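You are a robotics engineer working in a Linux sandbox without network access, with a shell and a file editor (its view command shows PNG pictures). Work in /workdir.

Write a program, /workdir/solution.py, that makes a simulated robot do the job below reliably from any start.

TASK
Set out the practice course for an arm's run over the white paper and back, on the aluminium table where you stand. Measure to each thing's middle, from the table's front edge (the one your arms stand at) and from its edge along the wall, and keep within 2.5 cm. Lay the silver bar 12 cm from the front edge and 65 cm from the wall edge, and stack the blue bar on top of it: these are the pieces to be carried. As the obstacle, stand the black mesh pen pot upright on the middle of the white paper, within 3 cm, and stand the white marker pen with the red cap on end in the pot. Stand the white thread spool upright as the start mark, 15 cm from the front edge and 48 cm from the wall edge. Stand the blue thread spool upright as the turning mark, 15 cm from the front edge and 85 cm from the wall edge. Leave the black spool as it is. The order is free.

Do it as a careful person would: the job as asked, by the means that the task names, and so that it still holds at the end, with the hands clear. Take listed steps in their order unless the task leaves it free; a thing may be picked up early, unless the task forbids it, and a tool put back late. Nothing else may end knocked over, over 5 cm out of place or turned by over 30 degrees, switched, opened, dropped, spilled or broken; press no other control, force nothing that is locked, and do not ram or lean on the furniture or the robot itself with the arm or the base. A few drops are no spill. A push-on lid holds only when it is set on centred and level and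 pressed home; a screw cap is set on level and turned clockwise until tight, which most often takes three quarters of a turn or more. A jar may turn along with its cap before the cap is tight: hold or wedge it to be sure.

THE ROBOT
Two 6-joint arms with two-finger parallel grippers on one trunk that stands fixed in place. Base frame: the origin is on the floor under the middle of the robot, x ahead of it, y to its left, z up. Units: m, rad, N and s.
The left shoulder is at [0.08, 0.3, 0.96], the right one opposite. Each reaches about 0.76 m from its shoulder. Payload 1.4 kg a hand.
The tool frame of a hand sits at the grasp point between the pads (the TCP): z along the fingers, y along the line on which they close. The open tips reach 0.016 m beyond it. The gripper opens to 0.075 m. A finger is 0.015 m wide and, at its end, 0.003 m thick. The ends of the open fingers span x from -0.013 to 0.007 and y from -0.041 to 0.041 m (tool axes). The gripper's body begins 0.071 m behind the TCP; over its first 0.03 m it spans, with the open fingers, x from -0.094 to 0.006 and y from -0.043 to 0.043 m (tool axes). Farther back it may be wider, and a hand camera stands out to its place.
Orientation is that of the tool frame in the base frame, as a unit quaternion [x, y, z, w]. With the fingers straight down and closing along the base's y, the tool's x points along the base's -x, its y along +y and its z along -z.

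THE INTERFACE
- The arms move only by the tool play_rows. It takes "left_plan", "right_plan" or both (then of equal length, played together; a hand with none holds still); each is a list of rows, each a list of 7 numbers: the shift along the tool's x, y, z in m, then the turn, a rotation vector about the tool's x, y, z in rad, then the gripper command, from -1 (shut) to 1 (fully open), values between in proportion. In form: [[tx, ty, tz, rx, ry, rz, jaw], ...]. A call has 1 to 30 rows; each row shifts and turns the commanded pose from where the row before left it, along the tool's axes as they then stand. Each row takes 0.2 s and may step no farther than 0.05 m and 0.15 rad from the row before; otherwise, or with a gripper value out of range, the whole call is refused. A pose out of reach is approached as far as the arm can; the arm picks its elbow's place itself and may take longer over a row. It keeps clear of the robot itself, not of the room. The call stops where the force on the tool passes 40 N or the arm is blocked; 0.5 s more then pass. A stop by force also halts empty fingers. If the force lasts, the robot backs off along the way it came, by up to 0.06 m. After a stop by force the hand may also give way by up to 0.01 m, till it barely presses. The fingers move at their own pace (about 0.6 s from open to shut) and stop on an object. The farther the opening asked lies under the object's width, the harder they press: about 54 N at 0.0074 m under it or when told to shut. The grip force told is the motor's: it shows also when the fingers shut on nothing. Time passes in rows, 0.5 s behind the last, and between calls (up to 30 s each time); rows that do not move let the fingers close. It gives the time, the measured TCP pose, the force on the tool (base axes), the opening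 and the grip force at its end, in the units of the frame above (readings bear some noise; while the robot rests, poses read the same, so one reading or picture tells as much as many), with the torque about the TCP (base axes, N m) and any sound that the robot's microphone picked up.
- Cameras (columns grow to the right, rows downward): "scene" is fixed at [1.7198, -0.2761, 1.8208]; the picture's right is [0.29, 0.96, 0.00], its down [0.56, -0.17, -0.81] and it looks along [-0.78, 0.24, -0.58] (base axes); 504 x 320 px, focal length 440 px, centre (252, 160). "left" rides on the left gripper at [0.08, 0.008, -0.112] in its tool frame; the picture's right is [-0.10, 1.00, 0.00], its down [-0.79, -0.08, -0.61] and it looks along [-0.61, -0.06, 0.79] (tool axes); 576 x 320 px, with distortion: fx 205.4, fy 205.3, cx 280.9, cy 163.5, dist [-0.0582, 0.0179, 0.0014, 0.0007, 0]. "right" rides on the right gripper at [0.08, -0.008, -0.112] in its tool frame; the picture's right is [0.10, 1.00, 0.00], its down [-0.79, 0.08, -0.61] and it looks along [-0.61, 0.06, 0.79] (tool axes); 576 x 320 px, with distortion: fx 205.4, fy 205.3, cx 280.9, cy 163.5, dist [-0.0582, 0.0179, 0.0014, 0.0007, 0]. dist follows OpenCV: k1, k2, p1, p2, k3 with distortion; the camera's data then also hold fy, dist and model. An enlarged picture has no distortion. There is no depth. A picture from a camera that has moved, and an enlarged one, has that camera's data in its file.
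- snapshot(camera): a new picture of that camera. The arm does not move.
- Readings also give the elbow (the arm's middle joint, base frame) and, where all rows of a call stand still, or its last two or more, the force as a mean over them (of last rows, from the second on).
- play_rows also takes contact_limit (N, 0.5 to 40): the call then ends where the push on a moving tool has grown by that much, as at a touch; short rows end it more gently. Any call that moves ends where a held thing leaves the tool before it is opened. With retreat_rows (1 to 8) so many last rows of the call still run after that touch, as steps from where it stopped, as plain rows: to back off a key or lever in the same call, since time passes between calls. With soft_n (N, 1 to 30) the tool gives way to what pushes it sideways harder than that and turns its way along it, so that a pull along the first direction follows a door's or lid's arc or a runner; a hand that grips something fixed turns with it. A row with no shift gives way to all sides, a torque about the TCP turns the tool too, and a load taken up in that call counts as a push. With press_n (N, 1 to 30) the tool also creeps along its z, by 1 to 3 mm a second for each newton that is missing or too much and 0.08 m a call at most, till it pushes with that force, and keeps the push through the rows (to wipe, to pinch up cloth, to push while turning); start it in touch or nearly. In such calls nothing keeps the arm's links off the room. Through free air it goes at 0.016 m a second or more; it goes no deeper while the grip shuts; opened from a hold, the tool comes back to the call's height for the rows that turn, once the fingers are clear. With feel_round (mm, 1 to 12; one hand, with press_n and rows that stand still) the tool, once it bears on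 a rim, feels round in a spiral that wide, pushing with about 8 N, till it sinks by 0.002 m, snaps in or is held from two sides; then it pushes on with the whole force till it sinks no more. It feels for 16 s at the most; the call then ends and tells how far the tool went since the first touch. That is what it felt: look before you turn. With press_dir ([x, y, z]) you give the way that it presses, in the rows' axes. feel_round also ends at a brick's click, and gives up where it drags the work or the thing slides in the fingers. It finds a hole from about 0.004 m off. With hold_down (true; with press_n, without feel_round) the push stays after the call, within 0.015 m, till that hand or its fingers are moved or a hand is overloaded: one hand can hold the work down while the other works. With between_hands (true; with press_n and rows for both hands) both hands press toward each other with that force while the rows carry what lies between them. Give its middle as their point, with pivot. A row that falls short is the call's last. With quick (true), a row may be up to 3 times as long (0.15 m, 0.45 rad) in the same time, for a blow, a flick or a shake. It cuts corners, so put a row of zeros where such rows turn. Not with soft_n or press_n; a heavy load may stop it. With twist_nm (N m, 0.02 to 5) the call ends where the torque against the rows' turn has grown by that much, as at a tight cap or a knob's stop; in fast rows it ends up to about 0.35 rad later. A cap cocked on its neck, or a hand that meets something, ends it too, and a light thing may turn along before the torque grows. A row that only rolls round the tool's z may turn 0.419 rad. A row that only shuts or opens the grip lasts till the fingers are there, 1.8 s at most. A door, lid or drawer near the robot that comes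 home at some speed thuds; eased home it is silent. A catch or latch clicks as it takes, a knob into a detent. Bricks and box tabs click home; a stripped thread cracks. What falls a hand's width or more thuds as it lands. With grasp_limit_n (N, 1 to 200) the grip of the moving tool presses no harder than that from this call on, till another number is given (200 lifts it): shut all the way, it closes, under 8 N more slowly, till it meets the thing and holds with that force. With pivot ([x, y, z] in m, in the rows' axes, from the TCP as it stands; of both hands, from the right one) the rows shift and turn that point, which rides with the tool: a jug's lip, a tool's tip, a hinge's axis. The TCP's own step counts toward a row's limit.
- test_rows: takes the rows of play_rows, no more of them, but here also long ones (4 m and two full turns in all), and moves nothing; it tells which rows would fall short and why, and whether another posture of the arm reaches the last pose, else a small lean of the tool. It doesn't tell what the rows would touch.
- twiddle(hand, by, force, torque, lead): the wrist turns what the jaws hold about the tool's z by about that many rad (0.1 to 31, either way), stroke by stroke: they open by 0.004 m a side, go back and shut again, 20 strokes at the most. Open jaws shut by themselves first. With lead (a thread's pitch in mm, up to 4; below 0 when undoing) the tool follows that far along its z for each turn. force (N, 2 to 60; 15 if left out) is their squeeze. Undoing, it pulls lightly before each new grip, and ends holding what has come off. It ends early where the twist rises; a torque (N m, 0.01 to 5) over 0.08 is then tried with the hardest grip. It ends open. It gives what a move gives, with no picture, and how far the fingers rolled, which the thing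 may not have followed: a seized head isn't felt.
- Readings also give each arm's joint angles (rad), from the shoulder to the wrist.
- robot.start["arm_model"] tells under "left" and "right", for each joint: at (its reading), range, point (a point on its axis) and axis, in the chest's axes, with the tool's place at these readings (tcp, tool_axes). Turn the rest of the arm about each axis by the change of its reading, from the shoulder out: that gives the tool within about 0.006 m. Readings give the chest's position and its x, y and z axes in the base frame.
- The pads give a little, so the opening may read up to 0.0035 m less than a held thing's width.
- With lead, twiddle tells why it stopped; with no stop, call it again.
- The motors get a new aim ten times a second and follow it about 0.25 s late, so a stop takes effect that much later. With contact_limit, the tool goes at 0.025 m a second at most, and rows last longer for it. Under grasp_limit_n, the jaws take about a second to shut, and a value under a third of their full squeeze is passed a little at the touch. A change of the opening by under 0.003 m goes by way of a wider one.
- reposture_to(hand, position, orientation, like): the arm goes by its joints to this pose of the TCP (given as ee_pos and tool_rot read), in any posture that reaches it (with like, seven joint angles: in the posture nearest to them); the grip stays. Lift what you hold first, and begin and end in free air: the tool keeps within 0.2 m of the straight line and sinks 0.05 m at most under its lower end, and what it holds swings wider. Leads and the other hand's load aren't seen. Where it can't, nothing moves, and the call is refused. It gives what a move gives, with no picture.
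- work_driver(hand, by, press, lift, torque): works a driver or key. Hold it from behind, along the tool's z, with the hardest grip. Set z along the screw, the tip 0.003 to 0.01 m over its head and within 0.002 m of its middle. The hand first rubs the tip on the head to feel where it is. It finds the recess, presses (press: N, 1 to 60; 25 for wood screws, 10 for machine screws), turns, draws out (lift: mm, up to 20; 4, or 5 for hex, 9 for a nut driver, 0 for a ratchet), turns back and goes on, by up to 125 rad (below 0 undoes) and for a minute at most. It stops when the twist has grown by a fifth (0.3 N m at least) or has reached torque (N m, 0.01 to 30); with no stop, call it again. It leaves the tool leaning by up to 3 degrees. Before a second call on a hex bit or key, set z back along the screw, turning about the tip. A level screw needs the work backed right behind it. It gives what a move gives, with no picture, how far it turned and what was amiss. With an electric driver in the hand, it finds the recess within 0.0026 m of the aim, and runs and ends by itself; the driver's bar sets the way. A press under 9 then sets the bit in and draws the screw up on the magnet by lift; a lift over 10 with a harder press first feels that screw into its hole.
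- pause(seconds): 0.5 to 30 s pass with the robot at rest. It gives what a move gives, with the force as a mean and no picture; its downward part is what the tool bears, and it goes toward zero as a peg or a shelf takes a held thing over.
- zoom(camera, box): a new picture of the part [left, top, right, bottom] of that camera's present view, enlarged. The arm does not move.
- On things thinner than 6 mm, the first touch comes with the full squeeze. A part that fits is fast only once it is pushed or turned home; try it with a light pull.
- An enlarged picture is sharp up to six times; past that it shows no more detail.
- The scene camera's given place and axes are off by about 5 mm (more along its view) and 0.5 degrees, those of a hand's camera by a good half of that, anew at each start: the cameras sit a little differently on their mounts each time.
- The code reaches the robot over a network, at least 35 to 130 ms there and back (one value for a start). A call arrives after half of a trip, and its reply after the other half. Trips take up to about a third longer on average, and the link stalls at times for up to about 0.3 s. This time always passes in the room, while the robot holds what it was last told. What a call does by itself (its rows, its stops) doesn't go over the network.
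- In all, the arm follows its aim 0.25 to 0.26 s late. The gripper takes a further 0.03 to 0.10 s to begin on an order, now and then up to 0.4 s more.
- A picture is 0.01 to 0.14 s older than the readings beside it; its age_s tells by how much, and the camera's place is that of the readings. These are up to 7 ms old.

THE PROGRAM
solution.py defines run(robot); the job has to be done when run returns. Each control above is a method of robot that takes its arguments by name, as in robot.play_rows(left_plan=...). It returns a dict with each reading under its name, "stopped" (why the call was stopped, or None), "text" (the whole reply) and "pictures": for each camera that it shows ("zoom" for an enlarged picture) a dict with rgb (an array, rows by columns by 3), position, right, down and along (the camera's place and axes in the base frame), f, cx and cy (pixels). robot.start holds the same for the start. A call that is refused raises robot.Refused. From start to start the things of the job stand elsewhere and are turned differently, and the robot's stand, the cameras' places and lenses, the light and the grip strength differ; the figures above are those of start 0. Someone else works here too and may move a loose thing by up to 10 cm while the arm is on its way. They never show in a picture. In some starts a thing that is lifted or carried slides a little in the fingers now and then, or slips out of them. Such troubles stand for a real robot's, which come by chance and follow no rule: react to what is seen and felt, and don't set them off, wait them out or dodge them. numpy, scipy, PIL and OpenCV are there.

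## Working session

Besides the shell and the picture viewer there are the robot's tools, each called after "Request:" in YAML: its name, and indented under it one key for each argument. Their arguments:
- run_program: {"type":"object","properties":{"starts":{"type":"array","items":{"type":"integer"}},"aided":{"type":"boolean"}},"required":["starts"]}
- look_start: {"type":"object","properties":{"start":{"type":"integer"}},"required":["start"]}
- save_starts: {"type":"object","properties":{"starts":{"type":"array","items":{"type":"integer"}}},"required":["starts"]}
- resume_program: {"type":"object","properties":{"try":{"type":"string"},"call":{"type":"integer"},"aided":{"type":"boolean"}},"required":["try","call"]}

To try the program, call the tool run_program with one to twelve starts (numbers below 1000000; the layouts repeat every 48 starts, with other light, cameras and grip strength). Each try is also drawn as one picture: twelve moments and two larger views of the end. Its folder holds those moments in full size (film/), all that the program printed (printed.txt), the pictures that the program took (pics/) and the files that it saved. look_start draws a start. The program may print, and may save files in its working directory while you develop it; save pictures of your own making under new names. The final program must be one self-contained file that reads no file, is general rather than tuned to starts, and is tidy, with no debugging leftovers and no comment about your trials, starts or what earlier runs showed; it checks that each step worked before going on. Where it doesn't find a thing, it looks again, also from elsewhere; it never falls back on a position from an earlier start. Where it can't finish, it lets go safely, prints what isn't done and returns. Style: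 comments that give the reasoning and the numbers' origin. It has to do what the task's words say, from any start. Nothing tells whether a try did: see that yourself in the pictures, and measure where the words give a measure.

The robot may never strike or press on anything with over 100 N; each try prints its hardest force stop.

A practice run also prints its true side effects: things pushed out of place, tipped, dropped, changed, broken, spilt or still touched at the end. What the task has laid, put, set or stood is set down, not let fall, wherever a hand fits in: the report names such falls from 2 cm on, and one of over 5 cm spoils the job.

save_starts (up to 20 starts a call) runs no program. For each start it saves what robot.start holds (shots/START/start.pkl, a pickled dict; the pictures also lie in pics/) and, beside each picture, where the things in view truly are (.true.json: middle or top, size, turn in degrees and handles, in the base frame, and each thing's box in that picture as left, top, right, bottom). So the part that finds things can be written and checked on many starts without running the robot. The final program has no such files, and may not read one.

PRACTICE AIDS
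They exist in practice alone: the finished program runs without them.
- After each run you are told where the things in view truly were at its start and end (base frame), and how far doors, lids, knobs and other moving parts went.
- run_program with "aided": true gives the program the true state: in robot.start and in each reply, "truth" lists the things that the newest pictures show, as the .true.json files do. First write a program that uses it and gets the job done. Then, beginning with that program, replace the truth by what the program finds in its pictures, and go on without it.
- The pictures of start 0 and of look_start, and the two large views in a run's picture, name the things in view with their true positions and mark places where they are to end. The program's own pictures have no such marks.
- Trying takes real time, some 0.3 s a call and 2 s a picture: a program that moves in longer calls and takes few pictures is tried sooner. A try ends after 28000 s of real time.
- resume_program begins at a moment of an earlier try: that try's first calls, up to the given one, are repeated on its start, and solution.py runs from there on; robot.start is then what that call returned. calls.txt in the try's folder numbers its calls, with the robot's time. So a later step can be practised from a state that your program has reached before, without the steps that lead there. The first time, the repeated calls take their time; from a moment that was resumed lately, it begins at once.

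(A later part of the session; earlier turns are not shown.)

```bash
cd /workdir; for r in runs/024_*; do echo == $r; grep -E "^#(CYC|JOB|hitch|skip|out)|^toppled|^Stop|^Look| MOVE " $r/dbg.txt | cut -c1-230; done
```

```text
== runs/024_start144
#32 MOVE 0s left silver (0.351,0.651,-178) -> silver (0.120,0.650,0) tilt 53/53 way 1 h3
#JOB silver bar paper [-1.  0.]
#76 MOVE 0s right pot(0.382,0.872) -> pot(0.356,0.640) tilt 68/80 way 1 h3
#JOB pot paper [ -4. -11.]
#CYC 0 l55 lean0 lift(-1,-1) low4 [10s,4s,8s,3s,0,0] err(1,1)1 h1 t2 press(-5,-3) rel(0,1) pot(1,0) sink5
#CYC 1 l55 lean0 lift(-7,1) low-6 [3s,7s,11s,2s,0s,0] err(-5,1)-1 h0 t1 press(-1,0) rel(-1,0) pot(0,0) sink4
#CYC 2 l55 lean4 lift(-9,3) low-5 [5,2,5s,13,9,2,0,-1] err(4,-1)0 h3 t5 press(1,-1) rel(-1,2) pot(1,2) sink0
#CYC 3 l55 lean0 lift(-3,-2) low2 [3s,6,10s,3s,4s,0s,0] err(-3,-1)-1 h2 t3 press(1,1) rel(-1,3) pot(-1,2) sink0 SLIDE p15 ask(25,0) hand(25,-1)z0 pot(25,-3)t3 paper(12,2) turn-1
#CYC 4 l55 lean0 lift(-2,2) low-0 [3s,10s,6s,7s,1s,0] err(-6,2)-1 h1 t1 press(-1,1) rel(0,0) pot(0,-1) sink-0
#CYC 5 l55 lean4 lift(-4,5) low-21 [2,2s,2s,-3,13,6,11,13s,-3] err(-1,-1)-2 h-9 t90 press(0,0) rel(0,0) pot(0,0) sink0
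toppled
== runs/024_start146
#32 MOVE 1s left marker(0.096,0.641,-127) -> marker(0.090,0.360,45) tilt 40/40 way 1 h3
#JOB marker paper [0. 0.]
#76 MOVE 0s left silver (0.367,0.654,-178) -> silver (0.120,0.650,0) tilt 53/53 way 1 h3
#JOB silver bar paper [0. 0.]
#119 MOVE 1s left pot(0.252,0.902) -> pot(0.360,0.648) tilt 72/72 way 3 h10
#JOB pot paper [-1.  0.]
#CYC 0 l65 lean0 lift(-2,1) low3 [2,4s,9,9s,1s,0] err(-2,0)-1 h2 t3 press(-3,0) rel(-1,1) pot(0,0) sink1
#CYC 1 l65 lean0 lift(-13,-2) low-0 [-1,0,3s,6,19s,2s,0s,0] err(-1,0)-0 h2 t2 press(-1,0) rel(0,0) pot(0,0) sink-2
#CYC 2 l65 lean4 lift(-6,2) low-2 [2,1,9,10,10,0,0] err(3,-1)0 h4 t6 press(2,1) rel(-4,0) pot(-6,0) sink0
#CYC 3 l65 lean0 lift(-3,2) low0 [0,0,9,9,10,0,0] err(3,0)0 h3 t4 press(0,1) rel(-7,1) pot(8,5) sink-1 SLIDE p5 ask(32,-6) hand(34,-3)z1 pot(35,-2)t5 paper(23,-1) turn-2
#CYC 4 l65 lean0 lift(-6,-1) low3 [-1,5s,8,9,4,0s,1] err(3,0)-1 h1 t2 press(-2,-1) rel(1,0) pot(1,0) sink0
#CYC 5 l65 lean4 lift(-5,0) low2 [4,3,5,8,8,1,-1] err(2,2)1 h4 t6 press(0,1) rel(0,1) pot(1,1) sink1
#CYC 6 l65 lean0 lift(-6,-1) low3 [1,2,12,9,1,-1] err(3,1)1 h2 t2 press(0,0) rel(1,0) pot(2,1) sink-0
#CYC 7 l65 lean0 lift(0,1) low0 [-2,2,9,11,7,0,0] err(3,0)1 h1 t2 press(1,2) rel(0,2) pot(0,2) sink0 SLIDE p15 ask(32,-10) hand(35,-7)z1 pot(35,-5)t2 paper(15,-3) turn-2
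#CYC 8 l65 lean4 lift(-5,2) low0 [1,3,11,8,6,1,-1] err(3,0)1 h6 t10 press(0,3) rel(-2,4) pot(-1,0) sink0
#CYC 9 l65 lean0 lift(-1,2) low1 [2,1,2,15,9,0s,0] err(1,0)0 h2 t2 press(1,1) rel(0,2) pot(0,1) sink0
#CYC 10 l65 lean0 lift(-3,-2) low0 [-1,0,9,7,11,3s,0,0] err(1,1)0 h3 t4 press(0,1) rel(-2,3) pot(0,2) sink1
#CYC 11 l65 lean4 lift(-6,5) low1 [4,2,6,11,6,0,-1] err(3,0)1 h6 t10 press(0,3) rel(-6,5) pot(-1,1) sink0 SLIDE p5 ask(33,-33) hand(32,-27)z0 pot(32,-25)t10 paper(23,-17) turn4
#CYC 12 l65 lean0 lift(-1,2) low1 [6s,10,13s,0,0] err(-3,-1)-1 h1 t1 press(-1,0) rel(0,0) pot(1,0) sink-0
#CYC 13 l65 lean0 lift(2,0) low-1 [2,4,12,11,1s,0] err(1,1)-0 h3 t5 press(0,0) rel(-1,1) pot(-1,2) sink1
#CYC 14 l65 lean4 lift(-5,-1) low-2 [1,4,7,12,6,0,0] err(3,1)0 h4 t7 press(1,0) rel(-5,3) pot(-1,3) sink1
#CYC 15 l65 lean0 lift(-1,2) low1 [1,1,9,8,9s,1,-1] err(1,0)0 h1 t2 press(-1,4) rel(1,0) pot(0,0) sink1 SLIDE p5 ask(27,-29) hand(25,-26)z0 pot(25,-25)t2 paper(9,-14) turn-1
== runs/024_start151
#32 MOVE 0s left silver (0.368,0.632,-178) -> silver (0.120,0.650,-0) tilt 50/50 way 1 h3
#hitch no longer where it was: pot
#JOB silver bar paper [0. 0.]
#78 MOVE 0s left silver (0.368,0.632,-178) -> silver (0.120,0.650,-0) tilt 50/50 way 1 h3
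#hitch the silver bar slipped out
#JOB silver bar paper [0. 0.]
#110 MOVE 0s left silver (0.365,0.630,-179) -> silver (0.120,0.650,-0) tilt 50/50 way 1 h3
#JOB silver bar paper [-2.  0.]
#156 MOVE 1s left pot(0.304,0.905) -> pot(0.358,0.640) tilt 70/70 way 1 h3
#hitch no longer where it was: pot
#JOB pot paper [0. 0.]
#176 MOVE 1s left pot(0.304,0.905) -> pot(0.358,0.640) tilt 70/70 way 1 h3
#hitch no longer where it was: pot
#JOB pot paper [0. 0.]
#195 MOVE 1s left pot(0.305,0.905) -> pot(0.358,0.640) tilt 70/70 way 1 h3
#hitch no longer where it was: pot
#JOB pot paper [0. 0.]
#CYC 0 r35 lean0 lift(0,0) low-3 [1,3,10,12s,7,1,-1] err(4,0)0 h2 t3 press(0,0) rel(0,0) pot(-1,1) sink-3
#CYC 1 r35 lean0 lift(0,0) low-2 [8s,8s,9,5s,1,0] err(0,0)-0 h1 t2 press(0,0) rel(0,0) pot(-1,0) sink0
#CYC 2 r35 lean4 lift(0,0) low-6 [5,3,12,7,8,0,0] err(1,-1)-1 h3 t5 press(0,0) rel(0,0) pot(1,2) sink1
#CYC 3 r35 lean0 lift(0,0) low-1 [-1,8,9,11s,4s,1,-1] err(1,1)0 h2 t3 press(0,0) rel(0,0) pot(-4,2) sink-6 SLIDE p5 ask(-37,-15) hand(-26,-12)z-1 pot(-24,-9)t3 paper(0,0) turn0
#CYC 4 r35 lean0 lift(0,0) low0 [-1,4,7,11,6,1,-1] err(3,0)1 h2 t2 press(0,0) rel(0,0) pot(-1,2) sink-3
#CYC 5 r35 lean4 lift(0,0) low-2 [1,6,6,15,2,1,-1] err(1,-1)-0 h3 t5 press(0,0) rel(0,0) pot(0,3) sink-0
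#CYC 6 r35 lean0 lift(0,0) low1 [0,7,11,6,4,1,-1] err(1,1)0 h3 t5 press(0,0) rel(0,0) pot(0,3) sink1
#CYC 7 r35 lean0 lift(0,0) low-1 [0,7,7,8,8,1,-1] err(3,0)0 h2 t3 press(0,0) rel(0,0) pot(1,2) sink1 SLIDE p5 ask(-23,-33) hand(-12,-25)z0 pot(-10,-22)t3 paper(0,0) turn0
#CYC 8 r35 lean4 lift(0,0) low-0 [7,1,9,9,3,0,-1] err(2,0)0 h2 t4 press(0,0) rel(0,0) pot(1,1) sink-0
#CYC 9 r35 lean0 lift(0,0) low-0 [4,6,7,12,0,0] err(3,-1)0 h1 t1 press(0,0) rel(0,0) pot(0,1) sink0
#CYC 10 r35 lean0 lift(0,0) low-3 [6,2,12,9,4,0,-1] err(4,-1)0 h1 t1 press(0,0) rel(0,0) pot(0,0) sink0
#CYC 11 r35 lean4 lift(0,0) low-2 [7,2,10,10,3,0,-1] err(4,-1)0 h3 t4 press(0,0) rel(0,0) pot(-1,1) sink-0 SLIDE p5 ask(-39,-10) hand(-28,-10)z1 pot(-26,-9)t6 paper(0,0) turn0
#CYC 12 r35 lean0 lift(0,0) low-1 [-1,4,7,13,3,1,-1] err(3,0)0 h1 t2 press(0,0) rel(0,0) pot(0,0) sink0
#CYC 13 r35 lean0 lift(0,0) low-1 [2,8,7,11,4,0,-1] err(4,-1)1 h1 t1 press(0,0) rel(0,0) pot(0,0) sink-1
#CYC 14 r35 lean4 lift(0,0) low-1 [3,6,9,9,3,0,-1] err(4,0)0 h3 t5 press(0,0) rel(0,0) pot(-1,0) sink-2
#CYC 15 r35 lean0 lift(0,0) low2 [3,9,8,6,1,-1] err(1,0)0 h2 t4 press(0,0) rel(0,0) pot(-2,2) sink-0 SLIDE p15 ask(-26,-30) hand(-10,-25)z2 pot(-6,-23)t6 paper(0,0) turn0
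== runs/024_start152
#32 MOVE 0s left silver (0.358,0.643,-178) -> silver (0.120,0.650,0) tilt 53/53 way 1 h3
#JOB silver bar paper [-2.  1.]
#77 MOVE 1s right pot(0.289,0.922) -> pot(0.358,0.639) tilt 72/72 way 1 h3
#JOB pot paper [-2.  2.]
#CYC 0 l55 lean0 lift(-6,12) low2 [7s,7s,9s,4s,1s,0] err(-1,1)0 h1 t1 press(14,-6) rel(0,0) pot(0,0) sink-3
#CYC 1 l55 lean0 lift(-4,-2) low2 [-2,1,8s,6,13s,1s,0] err(-1,-2)-0 h3 t4 press(0,0) rel(-1,0) pot(2,0) sink1
#CYC 2 l55 lean4 lift(-2,3) low3 [2,2,8,14,2,0,0] err(4,1)1 h3 t5 press(0,0) rel(-2,0) pot(4,0) sink1
#CYC 3 l55 lean0 lift(-2,2) low0 [1,8,10s,7,4s,0,0] err(2,0)1 h2 t2 press(0,2) rel(-2,4) pot(-3,2) sink-6 SLIDE p5 ask(-37,14) hand(-33,13)z-0 pot(-30,11)t3 paper(-30,10) turn1
#CYC 4 l55 lean0 lift(-2,0) low1 [-4,1,11,8,8,2,0,0] err(6,0)1 h2 t3 press(4,4) rel(0,2) pot(-1,3) sink-6
#CYC 5 l55 lean4 lift(-7,0) low1 [1,5,12,8,3,0,-1] err(4,1)1 h5 t9 press(0,0) rel(-10,1) pot(-4,0) sink-1
#CYC 6 l55 lean0 lift(0,0) low1 [2,8,8,12,0,0] err(3,0)0 h1 t2 press(0,1) rel(0,0) pot(0,0) sink1
#CYC 7 l55 lean0 lift(0,0) low-0 [-2,3,8,10,11,0,0] err(4,0)1 h1 t2 press(0,0) rel(0,1) pot(-2,2) sink-3 SLIDE p15 ask(49,-32) hand(52,-31)z1 pot(52,-31)t3 paper(19,-20) turn-11
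#CYC 8 l55 lean4 lift(0,0) low-5 [2,7,10,10,8,1,0] err(2,0)-0 h3 t5 press(0,0) rel(0,1) pot(1,0) sink1
#CYC 9 l55 lean0 lift(0,1) low1 [0,4,12,7,6,0,0] err(3,-1)1 h1 t2 press(0,0) rel(-1,0) pot(0,1) sink-0
#CYC 10 l55 lean0 lift(0,1) low-1 [-2,2,6,11,11,1,0] err(2,0)0 h2 t2 press(0,0) rel(0,0) pot(0,1) sink0
#CYC 11 l55 lean4 lift(0,0) low-2 [8,8,9,7,0,0] err(4,1)0 h4 t7 press(2,1) rel(-7,2) pot(1,3) sink-0 SLIDE p5 ask(31,-16) hand(31,-16)z0 pot(30,-15)t7 paper(25,-12) turn-1
#CYC 12 l55 lean0 lift(-3,3) low2 [3,2s,8,14s,1,-1] err(0,0)0 h1 t2 press(-1,0) rel(-1,0) pot(1,0) sink2
#CYC 13 l55 lean0 lift(-2,0) low3 [10s,6,13,0s,0] err(1,0)1 h1 t2 press(-1,0) rel(1,1) pot(5,2) sink0
#CYC 14 l55 lean4 lift(-2,3) low-2 [0,1,8,8,8,5,0,-1] err(4,0)1 h4 t5 press(1,0) rel(-3,1) pot(-2,3) sink-0
#CYC 15 l55 lean0 lift(-2,3) low0 [4,1,7,11,8,0,0] err(4,1)1 h2 t2 press(1,4) rel(-1,2) pot(-2,2) sink-3 SLIDE p15 ask(26,-21) hand(27,-19)z1 pot(27,-16)t3 paper(8,-1) turn-1
== runs/024_start156
#32 MOVE 1s left marker(0.048,0.656,-151) -> marker(0.120,0.360,22) tilt 5/5 way 1 h3
#JOB marker paper [0. 0.]
#77 MOVE 0s left silver (0.356,0.650,-178) -> silver (0.120,0.650,-0) tilt 40/40 way 1 h3
#JOB silver bar paper [-1.  0.]
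#122 MOVE 1s left pot(0.285,0.867) -> pot(0.358,0.644) tilt 50/50 way 1 h3
#JOB pot paper [0. 0.]
Stopped: the right arm stays 0.033 m off its aim
== runs/024_start157
#38 MOVE 0s left silver (0.357,0.643,-178) -> silver (0.120,0.650,0) tilt 50/50 way 2 h3
#JOB silver bar paper [0. 0.]
#104 MOVE 1s right pot(0.329,0.996) -> pot(0.359,0.648) tilt 70/70 way 2 h3
#JOB pot paper [-5.  9.]
#CYC 0 l50 lean0 lift(1,-1) low2 [6s,6s,12s,4s,0s,0] err(-4,0)-1 h4 t6 press(1,0) rel(-3,-3) pot(0,-4) sink-0
#CYC 1 l50 lean0 lift(0,4) low2 [6,9s,5,8,0s,0] err(3,-1)1 h4 t6 press(0,-1) rel(-6,-3) pot(-1,-4) sink-1
#CYC 2 l50 lean4 lift(-1,3) low18 [1,1,7,1,1,1,-2] err(9,-1)3 h1 t1 press(51,8) rel(1,0) pot(-1,0) sink-4
#CYC 3 l50 lean0 lift(-1,-1) low-0 [2,7,8s,3,10,1,0] err(3,-1)1 h2 t3 press(0,-1) rel(-5,-3) pot(-9,-4) sink-7 SLIDE p15 ask(-43,-5) hand(-31,-4)z2 pot(-29,-2)t5 paper(-37,3) turn-1
#CYC 4 l50 lean0 lift(-3,7) low1 [8,6s,5,8,1,0] err(6,0)1 h4 t5 press(3,0) rel(-4,-3) pot(2,-4) sink-1
#CYC 5 l50 lean4 lift(-3,0) low1 [6,1,5,12,3,1,-2] err(4,-1)1 h6 t10 press(1,0) rel(-9,-2) pot(-5,-3) sink-1
#CYC 6 l50 lean0 lift(-6,-1) low1 [4,3,9,11,2,0,-1] err(3,0)1 h2 t3 press(-1,0) rel(-2,-3) pot(0,-2) sink1
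#CYC 7 l50 lean0 lift(-2,0) low-5 [-4,4,11,8,8,4,0,-1] err(6,0)0 h1 t2 press(-1,0) rel(-1,-3) pot(-1,-3) sink-1 SLIDE p15 ask(27,-4) hand(27,-3)z0 pot(27,-2)t2 paper(4,0) turn3
#CYC 8 l50 lean4 lift(-4,-1) low-3 [2,3,10,10,5,0,-1] err(4,-1)0 h3 t4 press(0,0) rel(-3,-2) pot(1,-2) sink0
#CYC 9 l50 lean0 lift(0,2) low2 [1,2,8,11,3,1,-2] err(5,-1)1 h2 t2 press(0,-1) rel(-6,-7) pot(-2,-3) sink-2
#CYC 10 l50 lean0 lift(-3,0) low-1 [6,5,7,7,6,0,-1] err(4,0)0 h2 t3 press(0,-1) rel(-1,-3) pot(-1,-1) sink-0
#CYC 11 l50 lean4 lift(2,1) low-3 [1,1,12,12,3,0,-1] err(4,0)0 h8 t14 press(1,0) rel(-11,-1) pot(-5,-2) sink2 SLIDE p5 ask(37,10) hand(36,9)z-0 pot(35,9)t14 paper(27,8) turn0
#CYC 12 l50 lean0 lift(0,1) low1 [9,-1,7,11,3,0,-1] err(4,0)1 h3 t4 press(1,-2) rel(-2,-2) pot(-1,-3) sink-1
#CYC 13 l50 lean0 lift(0,-1) low3 [-2,6,11,12,0,0] err(3,-1)0 h3 t4 press(2,-2) rel(-1,-1) pot(2,-2) sink3
#CYC 14 l50 lean4 lift(0,0) low2 [3,1,10,12,1,0] err(3,0)1 h5 t8 press(1,-1) rel(-5,-1) pot(0,-3) sink1
#CYC 15 l50 lean0 lift(-1,2) low1 [1,4,9,10,4,1,-1] err(4,-1)1 h2 t3 press(0,-1) rel(-1,-1) pot(-1,-1) sink-0 SLIDE p15 ask(25,10) hand(24,7)z-0 pot(23,5)t3 paper(9,0) turn0
== runs/024_start159
#35 MOVE 0s left silver (0.354,0.634,-178) -> silver (0.120,0.650,-0) tilt 50/50 way 1 h3
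#JOB silver bar paper [-3.  0.]
#92 MOVE 0s right pot(0.342,0.983) -> pot(0.357,0.642) tilt 72/85 way 1 h3
#JOB pot paper [-1. -2.]
#CYC 0 l50 lean0 lift(-2,0) low1 [6s,13s,2,3s,0s,0] err(-3,0)-1 h1 t2 press(-3,2) rel(0,1) pot(0,0) sink6
#CYC 1 l50 lean0 lift(-9,-1) low7 [3s,8s,6s,0s,1,0,-1] err(-5,1)-0 h2 t2 press(-1,3) rel(0,2) pot(0,2) sink-2
#CYC 2 l50 lean4 lift(-23,10) low-3 [3,2,7,9,8,0,0] err(3,-1)0 h5 t8 press(0,0) rel(-7,4) pot(-6,3) sink0
#CYC 3 l50 lean0 lift(-3,5) low2 [2,4s,10s,11,0,0] err(4,0)1 h2 t3 press(4,-1) rel(-1,3) pot(-1,1) sink1
#CYC 4 l50 lean0 lift(-1,2) low0 [4,2,10,8,5,0,-1] err(5,-1)1 h1 t2 press(0,-1) rel(0,2) pot(-1,-1) sink-3
#CYC 5 l50 lean4 lift(1,-3) low-4 [1,3,13,9,5,1,-1] err(3,0)0 h5 t8 press(0,0) rel(0,1) pot(-4,1) sink-0
#CYC 6 l50 lean0 lift(1,-5) low17 [0,2,6,0,1,1,-2] err(11,-1)4 h1 t2 press(40,-19) rel(1,-1) pot(2,0) sink-5
#hitch the left arm stays 0.012 m off its aim
== runs/024_start160
#35 MOVE 2s left marker(0.162,0.605,-161) -> marker(0.120,0.270,45) tilt 5/5 way 2 h3
#JOB marker paper [0. 0.]
#91 MOVE 0s left silver (0.369,0.647,-177) -> silver (0.120,0.650,0) tilt 53/53 way 1 h3
#JOB silver bar paper [-2.  0.]
#149 MOVE 0s right pot(0.414,0.873) -> pot(0.359,0.641) tilt 72/72 way 1 h3
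#JOB pot paper [-1.  2.]
#CYC 0 l50 lean0 lift(-3,3) low-0 [8s,10s,11s,0s,0] err(-6,1)-1 h1 t1 press(0,0) rel(0,0) pot(0,0) sink0
#CYC 1 l50 lean0 lift(-5,3) low-1 [1,3,9,11,9s,0s,0] err(0,0)-0 h1 t1 press(1,1) rel(0,0) pot(1,-1) sink1
#CYC 2 l50 lean4 lift(-1,3) low-2 [5,1,11,8,8,0,-1] err(3,-1)0 h4 t7 press(1,0) rel(-5,-2) pot(-3,2) sink1
#CYC 3 l50 lean0 lift(-2,2) low2 [7,12s,5,0,0] err(4,-1)1 h1 t2 press(2,1) rel(-2,2) pot(3,-25) sink-3 SLIDE p5 ask(-40,5) hand(-32,3)z-0 pot(-31,5)t3 paper(-32,3) turn0
toppled
== runs/024_start161
#32 MOVE 1s left marker(0.131,0.628,41) -> marker(0.090,0.360,45) tilt 25/25 way 1 h3
#JOB marker paper [0. 0.]
#77 MOVE 0s left silver (0.358,0.654,-178) -> silver (0.120,0.650,0) tilt 53/53 way 1 h3
#JOB silver bar paper [-2.  1.]
#124 MOVE 0s right pot(0.278,0.940) -> pot(0.358,0.642) tilt 65/77 way 2 h3
#JOB pot paper [-6. -2.]
#CYC 0 l55 lean0 lift(-1,-3) low2 [6s,11s,3,8s,0s,0] err(-3,-1)-1 h1 t1 press(-1,-1) rel(0,0) pot(0,0) sink-2
#CYC 1 l55 lean0 lift(-11,5) low-2 [0,2,5s,6,15s,3s,1s,0] err(-6,1)-1 h1 t1 press(2,0) rel(-1,0) pot(0,-1) sink-4
#CYC 2 l55 lean4 lift(-1,1) low-2 [3,0,7,8,9,4,1,-1] err(4,-1)1 h4 t6 press(-1,-1) rel(-5,-1) pot(-2,-1) sink-0
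#CYC 3 l55 lean0 lift(-3,5) low-0 [1,1,10,9,8,1,-1] err(4,0)0 h3 t4 press(0,-1) rel(-2,-2) pot(0,-2) sink-1 SLIDE p15 ask(21,-3) hand(25,-3)z1 pot(24,-2)t5 paper(11,-2) turn0
#CYC 4 l55 lean0 lift(-1,-1) low4 [12s,8,7,0s,0] err(3,-2)1 h2 t3 press(-1,0) rel(-1,-1) pot(-3,-1) sink-4
#CYC 5 l55 lean4 lift(-5,-1) low1 [3,1,9,8,8,0,0] err(4,-2)1 h7 t11 press(0,0) rel(-10,-5) pot(-11,-3) sink2
#CYC 6 l55 lean0 lift(-1,0) low-1 [-2,0,3,9s,4,10s,2s,1,-1] err(-2,0)-1 h2 t3 press(2,-3) rel(-1,-2) pot(-1,-2) sink-0
#CYC 7 l55 lean0 lift(-2,1) low0 [-1,7,10,11s,1,-1] err(0,0)0 h4 t5 press(-1,0) rel(-3,-2) pot(0,-3) sink-6 SLIDE p15 ask(33,13) hand(34,9)z1 pot(31,8)t5 paper(15,7) turn1
#CYC 8 l55 lean4 lift(-7,-3) low-4 [1,1,7,10,6,7,1,-1] err(4,0)0 h5 t8 press(0,-1) rel(-6,-2) pot(-4,0) sink-1
#CYC 9 l55 lean0 lift(0,0) low-1 [4,3s,13,10,2,0,-1] err(5,0)1 h3 t4 press(0,0) rel(-2,-2) pot(-3,-2) sink-5
#CYC 10 l55 lean0 lift(1,0) low-0 [0,1,6,10,12,0,0] err(3,0)0 h2 t3 press(0,0) rel(-1,-1) pot(1,-2) sink-0
#CYC 11 l55 lean4 lift(-3,-3) low-1 [5,-1,7,8,9,1,-1] err(3,0)0 h3 t5 press(1,-1) rel(0,-2) pot(2,0) sink0 SLIDE p15 ask(37,21) hand(40,15)z1 pot(40,13)t6 paper(10,14) turn4
#CYC 12 l55 lean0 lift(-2,-1) low-1 [4s,9,14,3s,0,0] err(4,1)1 h2 t3 press(0,-1) rel(-2,-3) pot(-3,-3) sink-4
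#CYC 13 l55 lean0 lift(-1,3) low-5 [-7,2,9,10,14,3,0,-1] err(3,0)0 h2 t2 press(2,-1) rel(-2,-1) pot(-1,0) sink-1
#CYC 14 l55 lean4 lift(-3,-2) low-4 [4,2,4,12,8,4,1,-1] err(4,-1)1 h4 t6 press(0,0) rel(-2,-4) pot(-1,-2) sink-1
#CYC 15 l55 lean0 lift(-1,-3) low3 [-3,1,10,8,9,0,0] err(2,0)1 h2 t3 press(1,-4) rel(0,-2) pot(-1,-1) sink-3 SLIDE p15 ask(35,25) hand(36,24)z1 pot(34,24)t4 paper(16,8) turn1
== runs/024_start163
#32 MOVE 0s left silver (0.362,0.657,-178) -> silver (0.120,0.650,0) tilt 45/45 way 1 h3
#hitch the left arm was stopped: stopped in row 13 (left hand): the held thing left the tool; the commanded pose is now the measured one
#JOB silver bar paper [-1.  2.]
#95 MOVE 0s left silver (0.269,0.658,-179) -> silver (0.120,0.650,0) tilt 30/30 way 1 h3
#JOB silver bar paper [-1.  4.]
#140 MOVE 1s left pot(0.340,0.860) -> pot(0.359,0.642) tilt 65/65 way 1 h3
#JOB pot paper [3. 6.]
#CYC 0 l50 lean0 lift(-1,-3) low2 [-1,3s,10,11,1s,0] err(2,-2)0 h1 t1 press(1,0) rel(0,0) pot(0,0) sink-2
#CYC 1 l50 lean0 lift(-7,0) low-3 [3s,11,9,10,0,0] err(3,1)0 h3 t4 press(1,0) rel(-1,-1) pot(0,-2) sink2
#CYC 2 l50 lean4 lift(-7,-8) low-4 [4,8,11,11,1,0] err(2,0)-0 h3 t5 press(0,0) rel(-2,-1) pot(-2,-2) sink1
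#CYC 3 l50 lean0 lift(-1,-1) low-1 [-2,2,9,9,12,1s,0] err(0,0)-0 h2 t3 press(0,0) rel(-1,-2) pot(-1,-1) sink-0 SLIDE p15 ask(16,14) hand(18,11)z1 pot(18,10)t3 paper(7,5) turn1
#CYC 4 l50 lean0 lift(-2,3) low-1 [-1,8s,11,12s,1s,0] err(-2,-1)-1 h3 t4 press(-1,0) rel(-2,-2) pot(-2,-2) sink-1
#CYC 5 l50 lean4 lift(-3,-1) low1 [4,2,9,9,5,0,-1] err(4,-2)1 h3 t5 press(2,-1) rel(-13,-5) pot(-1,-1) sink-1
#CYC 6 l50 lean0 lift(-2,7) low22 [2,2,1,0,0,-1] err(11,-1)4 h1 t2 press(-42,16) rel(4,1) pot(6,71) sink-2
#CYC 7 l50 lean0 lift(0,-3) low-1 [0,7,9,12,0,0] err(3,0)0 h1 t2 press(0,0) rel(-2,3) pot(-4,-2) sink-4 SLIDE p15 ask(68,-9) hand(75,-11)z2 pot(76,-12)t3 paper(39,-8) turn-0
#CYC 8 l50 lean4 lift(-1,-1) low0 [1,7,11,9,0,0] err(3,0)1 h3 t5 press(1,-1) rel(-6,-2) pot(-3,-1) sink0
#CYC 9 l50 lean0 lift(-2,3) low1 [-1,3,10,11,6,0,-1] err(3,0)1 h2 t3 press(1,-2) rel(-2,-1) pot(4,-4) sink-0
#CYC 10 l50 lean0 lift(-1,20) low0 [0,6,10,10,5,0,-1] err(6,-1)1 h3 t5 press(1,-1) rel(-2,-2) pot(0,-4) sink-0
#CYC 11 l50 lean4 lift(0,-1) low-1 [4,11,13,4,0,-1] err(4,0)1 h5 t7 press(0,0) rel(-3,0) pot(-1,-4) sink1 SLIDE p5 ask(40,-16) hand(41,-11)z0 pot(41,-8)t7 paper(31,-7) turn1
#CYC 12 l50 lean0 lift(-3,-2) low2 [0,4s,10s,10,3,0s,0] err(4,0)1 h2 t3 press(0,-1) rel(0,-3) pot(-1,-1) sink-1
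#CYC 13 l50 lean0 lift(-1,0) low3 [3s,13s,10s,0s,0] err(-3,1)-0 h2 t3 press(1,-2) rel(-1,-4) pot(-1,-2) sink-0
#CYC 14 l50 lean4 lift(0,0) low-4 [4,3,10,9,5,1,-1] err(3,0)0 h4 t6 press(0,0) rel(-4,-3) pot(1,-1) sink0
#CYC 15 l50 lean0 lift(0,0) low2 [0,3s,12,13s,0,0] err(3,0)1 h3 t4 press(0,0) rel(0,-2) pot(0,-1) sink-0 SLIDE p15 ask(19,7) hand(19,3)z0 pot(19,2)t4 paper(4,4) turn-1
== runs/024_start164
#33 MOVE 0s left silver (0.351,0.633,-178) -> silver (0.120,0.650,0) tilt 53/53 way 1 h3
#JOB silver bar paper [-1.  0.]
#78 MOVE 0s right pot(0.268,0.980) -> pot(0.359,0.641) tilt 65/77 way 3 h3
#hitch no longer where it was: pot
#JOB pot paper [0. 0.]
#125 MOVE 0s right pot(0.312,0.954) -> pot(0.359,0.640) tilt 65/77 way 2 h3
#JOB pot paper [-8.  0.]
#CYC 0 l65 lean0 lift(-2,-2) low3 [-1,3s,8,17,-1s,0] err(3,-1)1 h2 t3 press(2,-2) rel(0,0) pot(-1,0) sink-2
#CYC 1 l65 lean0 lift(-2,-2) low4 [4,6s,15s,0s,0] err(-2,-1)0 h1 t2 press(-1,-1) rel(-1,-1) pot(-1,-3) sink-2
#CYC 2 l65 lean4 lift(-6,-2) low-1 [4,0,5,12,8s,1,-1] err(1,0)0 h3 t5 press(0,0) rel(-2,-1) pot(-1,-1) sink-1
#CYC 3 l65 lean0 lift(-2,2) low2 [1,2s,10,13,0,-1] err(5,-1)1 h2 t3 press(4,-4) rel(-2,-2) pot(-2,-2) sink-3 SLIDE p15 ask(-40,-5) hand(-32,-3)z0 pot(-30,-2)t4 paper(-41,8) turn-0
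#CYC 4 l65 lean0 lift(-2,-5) low1 [2,2,9,11,4,1,0] err(3,-1)1 h3 t4 press(2,-2) rel(-1,0) pot(1,-1) sink3
#CYC 5 l65 lean4 lift(-2,-2) low3 [1,1,13,8,4,0,0] err(3,0)1 h4 t7 press(0,-1) rel(-5,-2) pot(1,-2) sink1
#CYC 6 l65 lean0 lift(1,-2) low1 [2,1,10,13,1,0] err(2,-1)0 h2 t3 press(0,0) rel(0,0) pot(3,-1) sink3
#CYC 7 l65 lean0 lift(0,0) low1 [0,8,10,8,0,0] err(3,1)1 h2 t2 press(1,-1) rel(-19,10) pot(4,-3) sink4 SLIDE p5 ask(57,22) hand(57,19)z1 pot(56,18)t2 paper(37,11) turn2
#CYC 8 l65 lean4 lift(-5,-6) low-1 [2,2,11,10,6,0,-1] err(3,0)1 h4 t5 press(2,-2) rel(-2,-1) pot(0,-1) sink1
#CYC 9 l65 lean0 lift(-2,-2) low1 [3,0,10,5,9,0,0] err(4,-1)1 h2 t3 press(0,-1) rel(-1,-1) pot(-1,0) sink2
#CYC 10 l65 lean0 lift(-6,-1) low1 [-2,1,11,11,4,0,-1] err(3,-1)1 h3 t5 press(0,-1) rel(0,-1) pot(2,-2) sink1
#CYC 11 l65 lean4 lift(-3,-1) low1 [5,2,10,10,3,0,0] err(4,-1)1 h4 t6 press(0,-2) rel(-2,-2) pot(-2,-2) sink3 SLIDE p15 ask(55,20) hand(54,19)z0 pot(53,17)t6 paper(28,11) turn2
#CYC 12 l65 lean0 lift(-7,-1) low3 [4s,9,13,0,0] err(2,0)1 h2 t3 press(2,-2) rel(-2,-1) pot(-1,-1) sink2
#CYC 13 l65 lean0 lift(-2,-1) low2 [-2,3,10,8,7,0,-1] err(4,1)1 h2 t3 press(0,-3) rel(-1,0) pot(-1,0) sink0
#CYC 14 l65 lean4 lift(-3,-1) low2 [1,1,5,11,9,0,0] err(2,-1)1 h5 t7 press(-1,-1) rel(-1,0) pot(-1,1) sink1
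#CYC 15 l65 lean0 lift(0,0) low2 [0,5,9,10,2,0,-1] err(4,1)1 h1 t1 press(2,-2) rel(0,0) pot(1,0) sink-0 SLIDE p5 ask(42,22) hand(40,21)z0 pot(39,21)t1 paper(28,8) turn0
== runs/024_start165
#34 MOVE 0s left silver (0.368,0.634,-178) -> silver (0.120,0.650,0) tilt 53/53 way 1 h3
#JOB silver bar paper [-1. -1.]
#86 MOVE 0s right pot(0.384,0.936) -> pot(0.359,0.644) tilt 65/65 way 1 h3
#JOB pot paper [-2.  3.]
#CYC 0 l55 lean0 lift(0,0) low-0 [0,3s,8,11,7s,0s,0] err(-3,-1)-1 h1 t1 press(-1,0) rel(0,0) pot(1,0) sink-0
#CYC 1 l55 lean0 lift(-8,-5) low-3 [7s,4,13,7s,3,0,0] err(5,-1)1 h2 t2 press(4,1) rel(-1,0) pot(0,-1) sink0
#CYC 2 l55 lean4 lift(-3,3) low-2 [2,6s,10,11,1,-1] err(4,-2)1 h7 t12 press(3,0) rel(-12,0) pot(-7,1) sink-0
#CYC 3 l55 lean0 lift(-5,1) low3 [0,1,10,11,5,0,0] err(4,0)1 h1 t1 press(0,1) rel(0,0) pot(0,-1) sink-0 SLIDE p5 ask(24,-1) hand(23,-3)z1 pot(23,-2)t1 paper(12,1) turn-1
#CYC 4 l55 lean0 lift(-6,2) low3 [3,6,7s,6,5,0,0] err(4,-1)1 h2 t3 press(0,-1) rel(1,0) pot(1,1) sink-0
#CYC 5 l55 lean4 lift(-1,0) low-0 [3,3,8,11,5,1,-1] err(4,-1)1 h4 t6 press(0,1) rel(-1,2) pot(1,2) sink-0
#CYC 6 l55 lean0 lift(0,1) low3 [1,0,10,7,8,0s,0] err(2,0)-0 h2 t2 press(0,1) rel(0,0) pot(0,0) sink1
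#CYC 7 l55 lean0 lift(1,-5) low-21 [-1,0,8,8,12,10,9,0] err(0,-1)-2 h-9 t90 press(0,0) rel(0,0) pot(0,0) sink-0 SLIDE p5 ask(-28,-29) hand(-29,-28)z-19 pot(0,0)t90 paper(0,0) turn0
toppled
```

```bash
cd /workdir; sed -n '/#122 MOVE/,$p' runs/024_start156/dbg.txt | cut -c1-170 | head -75; ls runs/024_start156/ | tail -22 | tr '\n' ' '
```

```text
#122 MOVE 1s left pot(0.285,0.867) -> pot(0.358,0.644) tilt 50/50 way 1 h3
  #123 l go [0.57  0.015 1.057] y-29 t50 err(ahead,side,up)[-1.   3.6  5.3] [0.4 0.5] F[-1.3  0.2 -0.3] w34.4 g0  
  #124 l go [ 0.589 -0.022  1.006] y-35 t50 err(ahead,side,up)[-1.2  0.4  3.3] [-0.   0.2] F[-10.4   6.4  -4. ] w34.4 g0  
  #131 aim corr [-0.6 -0.9  0. ] 0.0
  #132 l go [ 0.604 -0.034  0.965] y-35 t50 err(ahead,side,up)[-1.4 -1.3 -3. ] [-0.2 -0.7] F[-1.7  1.5 -1.3] w34.4 g0  
  #133 l go [ 0.615 -0.041  0.938] y-35 t50 err(ahead,side,up)[ 2.6 -0.7  1.9] [-0.   0.6] F[ 0.6 -0.9  1.1] w34.4 g0  
  #134 l go [ 0.615 -0.041  0.938] y-35 t50 err(ahead,side,up)[ 0.1 -0.5 -4.5] [-0.1 -0.3] F[ 4.2 -4.   1.2] w34.4 g0  
  #135 l go [ 0.615 -0.041  0.938] y-35 t50 err(ahead,side,up)[-0.3 -0.7 -3.9] [-0.  -0.4] F[ 0.8 -0.9 -1.1] w34.4 g0  
  #136 l go [ 0.615 -0.041  0.938] y-35 t50 err(ahead,side,up)[-0.6 -0.3 -3.4] [-0.  -0.4] F[-8.9  4.9 -3.3] w34.4 g0  
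  #137 l fingers 0.000 -> w8.2 grip 58.1 z0.9376 F[-0.9  0.4 -0.4]
  #138 l go [ 0.615 -0.041  0.966] y-35 t53 err(ahead,side,up)[ -4.5  -0.9 -21.5] [ 0.  -2.9] F[14.5 -8.2  1.3] w8.1 g58  
  #139 l go [ 0.615 -0.041  0.966] y-35 t53 err(ahead,side,up)[-0.5  1.1 -1.1] [ 0.1 -0.3] F[ 7.7 -5.4  0.1] w8.1 g58  
  #140 l go [0.677 0.189 0.966] y-14 t53 err(ahead,side,up)[-0.2 -3.7  1.6] [-0.3  0.5] F[-5.5  1.  -4.1] w8.1 g58  
  #141 l go [0.677 0.189 0.966] y-14 t53 err(ahead,side,up)[0.7 0.1 4.6] [0.  0.8] F[-0.9 -1.3 -2.2] w8.1 g58  
  #142 l go [0.677 0.189 0.966] y-14 t53 err(ahead,side,up)[0.1 0.6 7.1] [0.  0.6] F[2.5 0.  0.1] w7.6 g58  
  #143 l go [0.677 0.189 0.966] y-14 t53 err(ahead,side,up)[0.9 0.4 4.9] [-0.2  0.5] F[ 2.3 -0.2  0.9] w7.6 g58  
  #144 l go [0.677 0.189 0.966] y-14 t53 err(ahead,side,up)[ 0.2 -0.3  0.5] [0.1 0. ] F[ 7.4 -0.5  2.3] w7.6 g58  
  #151 l go [0.676 0.189 0.957] y-14 t52 err(ahead,side,up)[ 0.3  2.1 -1.3] [0.2 0. ] F[-9.9  0.9 -2.6] w7.5 g58  CL
  #152 l go [0.676 0.189 0.945] y-14 t51 err(ahead,side,up)[-0.7  0.3 -0.3] [ 0.  -0.2] F[0.  0.  0.5] w7.5 g58  CL
  #153 l go [0.676 0.189 0.935] y-14 t50 err(ahead,side,up)[0.5 0.1 2.3] [-0.1  0.1] F[-4.8  0.8  0.4] w7.5 g58  CL
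  #154 l go [0.676 0.189 0.927] y-14 t49 err(ahead,side,up)[ 3.2 -0.4 10. ] [0.1 1.4] F[-5.1  1.5  0.9] w7.8 g58  CL
  #155 l go [0.679 0.188 0.945] y-14 t51 err(ahead,side,up)[ 0.9  0.  -6.4] [-0.1 -0.4] F[ 6.1 -0.6  1.6] w7.8 g58  
  #155 LOWERED -0.7
  #156 l fingers 0.022 -> w22.0 grip 0.1 z0.9375 F[-1.8  1.  -0.1]
  #157 l fingers 0.034 -> w33.6 grip 0.0 z0.9375 F[-2.2  0.8  0. ]
  #158 l go [0.68  0.187 0.966] y-14 t53 err(ahead,side,up)[  0.    0.2 -15.5] [ 0.1 -1.4] F[ 1.9  0.3 -1.3] w33.6 g0  
  #159 l go [0.68  0.187 0.966] y-14 t53 err(ahead,side,up)[0.5 0.4 1.2] [0.2 0.3] F[ 7.1 -1.  -0.1] w33.6 g0  
  #160 l go [0.648 0.195 1.005] y-14 t50 err(ahead,side,up)[ 2.4 -1.7  3.3] [0.1 0.9] F[11.7 -2.7  3.5] w33.6 g0  
  #161 l go [0.606 0.213 1.035] y-7 t38 err(ahead,side,up)[-3.4 -0.4  9.9] [-0.7  0.8] F[-11.9   1.1  -6. ] w33.6 g0  
  #162 l go [0.606 0.213 1.035] y-7 t38 err(ahead,side,up)[-1.2  0.5  2.1] [0.1 0.1] F[-11.4   1.4  -5.7] w33.6 g0  
  #163 l go [0.168 0.468 1.03 ] y57 t15 err(ahead,side,up)[-0.7 -0.8  0.2] [ 0.4 -0. ] F[-0.2 -0.1  0.5] w33.6 g0  
  #164 l fingers 0.075 -> w74.9 grip 0.1 z1.0301 F[-0.3  0.9  1.8]
#JOB pot paper [0. 0.]
  #171 l go [0.37 0.26 1.03] y-12 t15 err(ahead,side,up)[-3.5 -0.  -0.6] [ 0.5 -0.2] F[-4.1  1.1 -4.1] w74.9 g0  
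  #173 l go [0.43 0.31 1.03] y-58 t25 err(ahead,side,up)[ 3.7 -0.8  1.2] [-0.4 -0. ] F[-3.9 -1.6 -3.6] w74.9 g0  
  #175 l go [0.52 0.17 1.03] y-18 t40 err(ahead,side,up)[-1.4  1.2  1. ] [-0.4 -0.1] F[-2.6  1.7 -0.6] w74.9 g0  
  #177 l go [0.39 0.12 1.03] y28 t25 err(ahead,side,up)[ 0.9 -0.1 -0.5] [-0.  0.] F[-3.3  3.4 -2.6] w74.9 g0  
  #179 l go [0.39 0.06 1.03] y-33 t24 err(ahead,side,up)[-0.9  1.5  0. ] [ 1. -0.] F[-2.7  2.  -2.9] w74.9 g0  
  #181 l go [0.168 0.468 1.03 ] y57 t15 err(ahead,side,up)[ 1.3 -6.  -2.7] [-0.9 -0.7] F[ 0.  -2.7 -3.8] w74.9 g0  
  #182 r go [ 0.37 -0.26  1.03] y12 t15 err(ahead,side,up)[-1.6 -2.1 -0.3] [-0.6  0.2] F[-4.4 -1.  -2.2] w75.0 g0  
  #184 r go [ 0.43 -0.31  1.03] y58 t25 err(ahead,side,up)[3.7 1.  1.2] [ 0.6 -0.5] F[-2.6  1.4 -0.8] w75.0 g0  
  #186 r go [ 0.52 -0.17  1.03] y18 t40 err(ahead,side,up)[-3.4 -2.6  0.2] [ 0.5 -0.4] F[-2.9 -1.4 -1.4] w75.0 g0  
  #188 r go [ 0.39 -0.12  1.03] y-28 t25 err(ahead,side,up)[ 2.2  5.2 -1.2] [-0.1  0.7] F[-0.7 -0.4 -0.3] w75.0 g0  
  #190 r go [ 0.39 -0.06  1.03] y33 t24 err(ahead,side,up)[-3.  -2.   0.7] [-0.7 -0.4] F[-5.2 -3.9 -3.8] w75.0 g0  
  #192 r go [ 0.168 -0.468  1.03 ] y-57 t15 err(ahead,side,up)[-1.5  4.6 -3.8] [ 0.5 -0.7] F[ 1.   1.  -0.6] w75.0 g0  
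  #199 l go [0.28 0.14 1.03] y-20 t0 err(ahead,side,up)[ 0.2  3.7 -1.7] [0.4 0.2] F[-5.7  3.9 -4.4] w74.9 g0  
  #201 l go [0.28 0.36 1.03] y15 t0 err(ahead,side,up)[-0.7 -2.3  0.2] [-0.3 -0.2] F[-2.2 -1.1 -3.6] w74.9 g0  
  #203 l go [0.46 0.4  1.03] y25 t20 err(ahead,side,up)[-0.   1.5  2.5] [-0.2 -0.1] F[4.1 1.5 3.4] w74.9 g0  
  #205 l go [0.56 0.24 1.03] y-45 t35 err(ahead,side,up)[-0.3  2.5  1.4] [1. 0.] F[-10.2   0.   -6.1] w74.9 g0  
  #207 l go [0.168 0.468 1.03 ] y57 t15 err(ahead,side,up)[ 5.9 -2.8 -1.2] [-0.6  0.4] F[-0.2 -1.1  0.1] w74.9 g0  
  #208 r go [ 0.28 -0.14  1.03] y20 t0 err(ahead,side,up)[-37.6 -49.7  -2.9] [-13.2   2.8] F[-2.5 -1.9 -2.6] w75.0 g0  
  #209 r go [ 0.28 -0.14  1.03] y20 t0 err(ahead,side,up)[-29.9 -39.1  -3.5] [-11.    2.5] F[-2.7 -0.7 -1.2] w75.0 g0  
  #210 r go [ 0.28 -0.14  1.03] y20 t0 err(ahead,side,up)[-23.4 -29.9  -4.4] [-8.6  2.1] F[-4.4 -3.2 -3.9] w75.0 g0  
  #211 r go [ 0.28 -0.14  1.03] y20 t0 err(ahead,side,up)[-20.3 -24.   -5.3] [-7.   2.1] F[0.5 0.4 0.7] w75.0 g0  
Stopped: the right arm stays 0.033 m off its aim
Not in place: blue bar, white spool, blue spool, marker
v087_left.jpg v103_scene.jpg v122_scene.jpg v130_scene.jpg v131_left.jpg v150_scene.jpg v170_scene.jpg v172_left.jpg v174_left.jpg v176_left.jpg v178_left.jpg v180_left.jpg v183_right.jpg v185_right.jpg v187_right.jpg v189_right.jpg v191_right.jpg v198_scene.jpg v200_left.jpg v202_left.jpg v204_left.jpg v206_left.jpg 
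```

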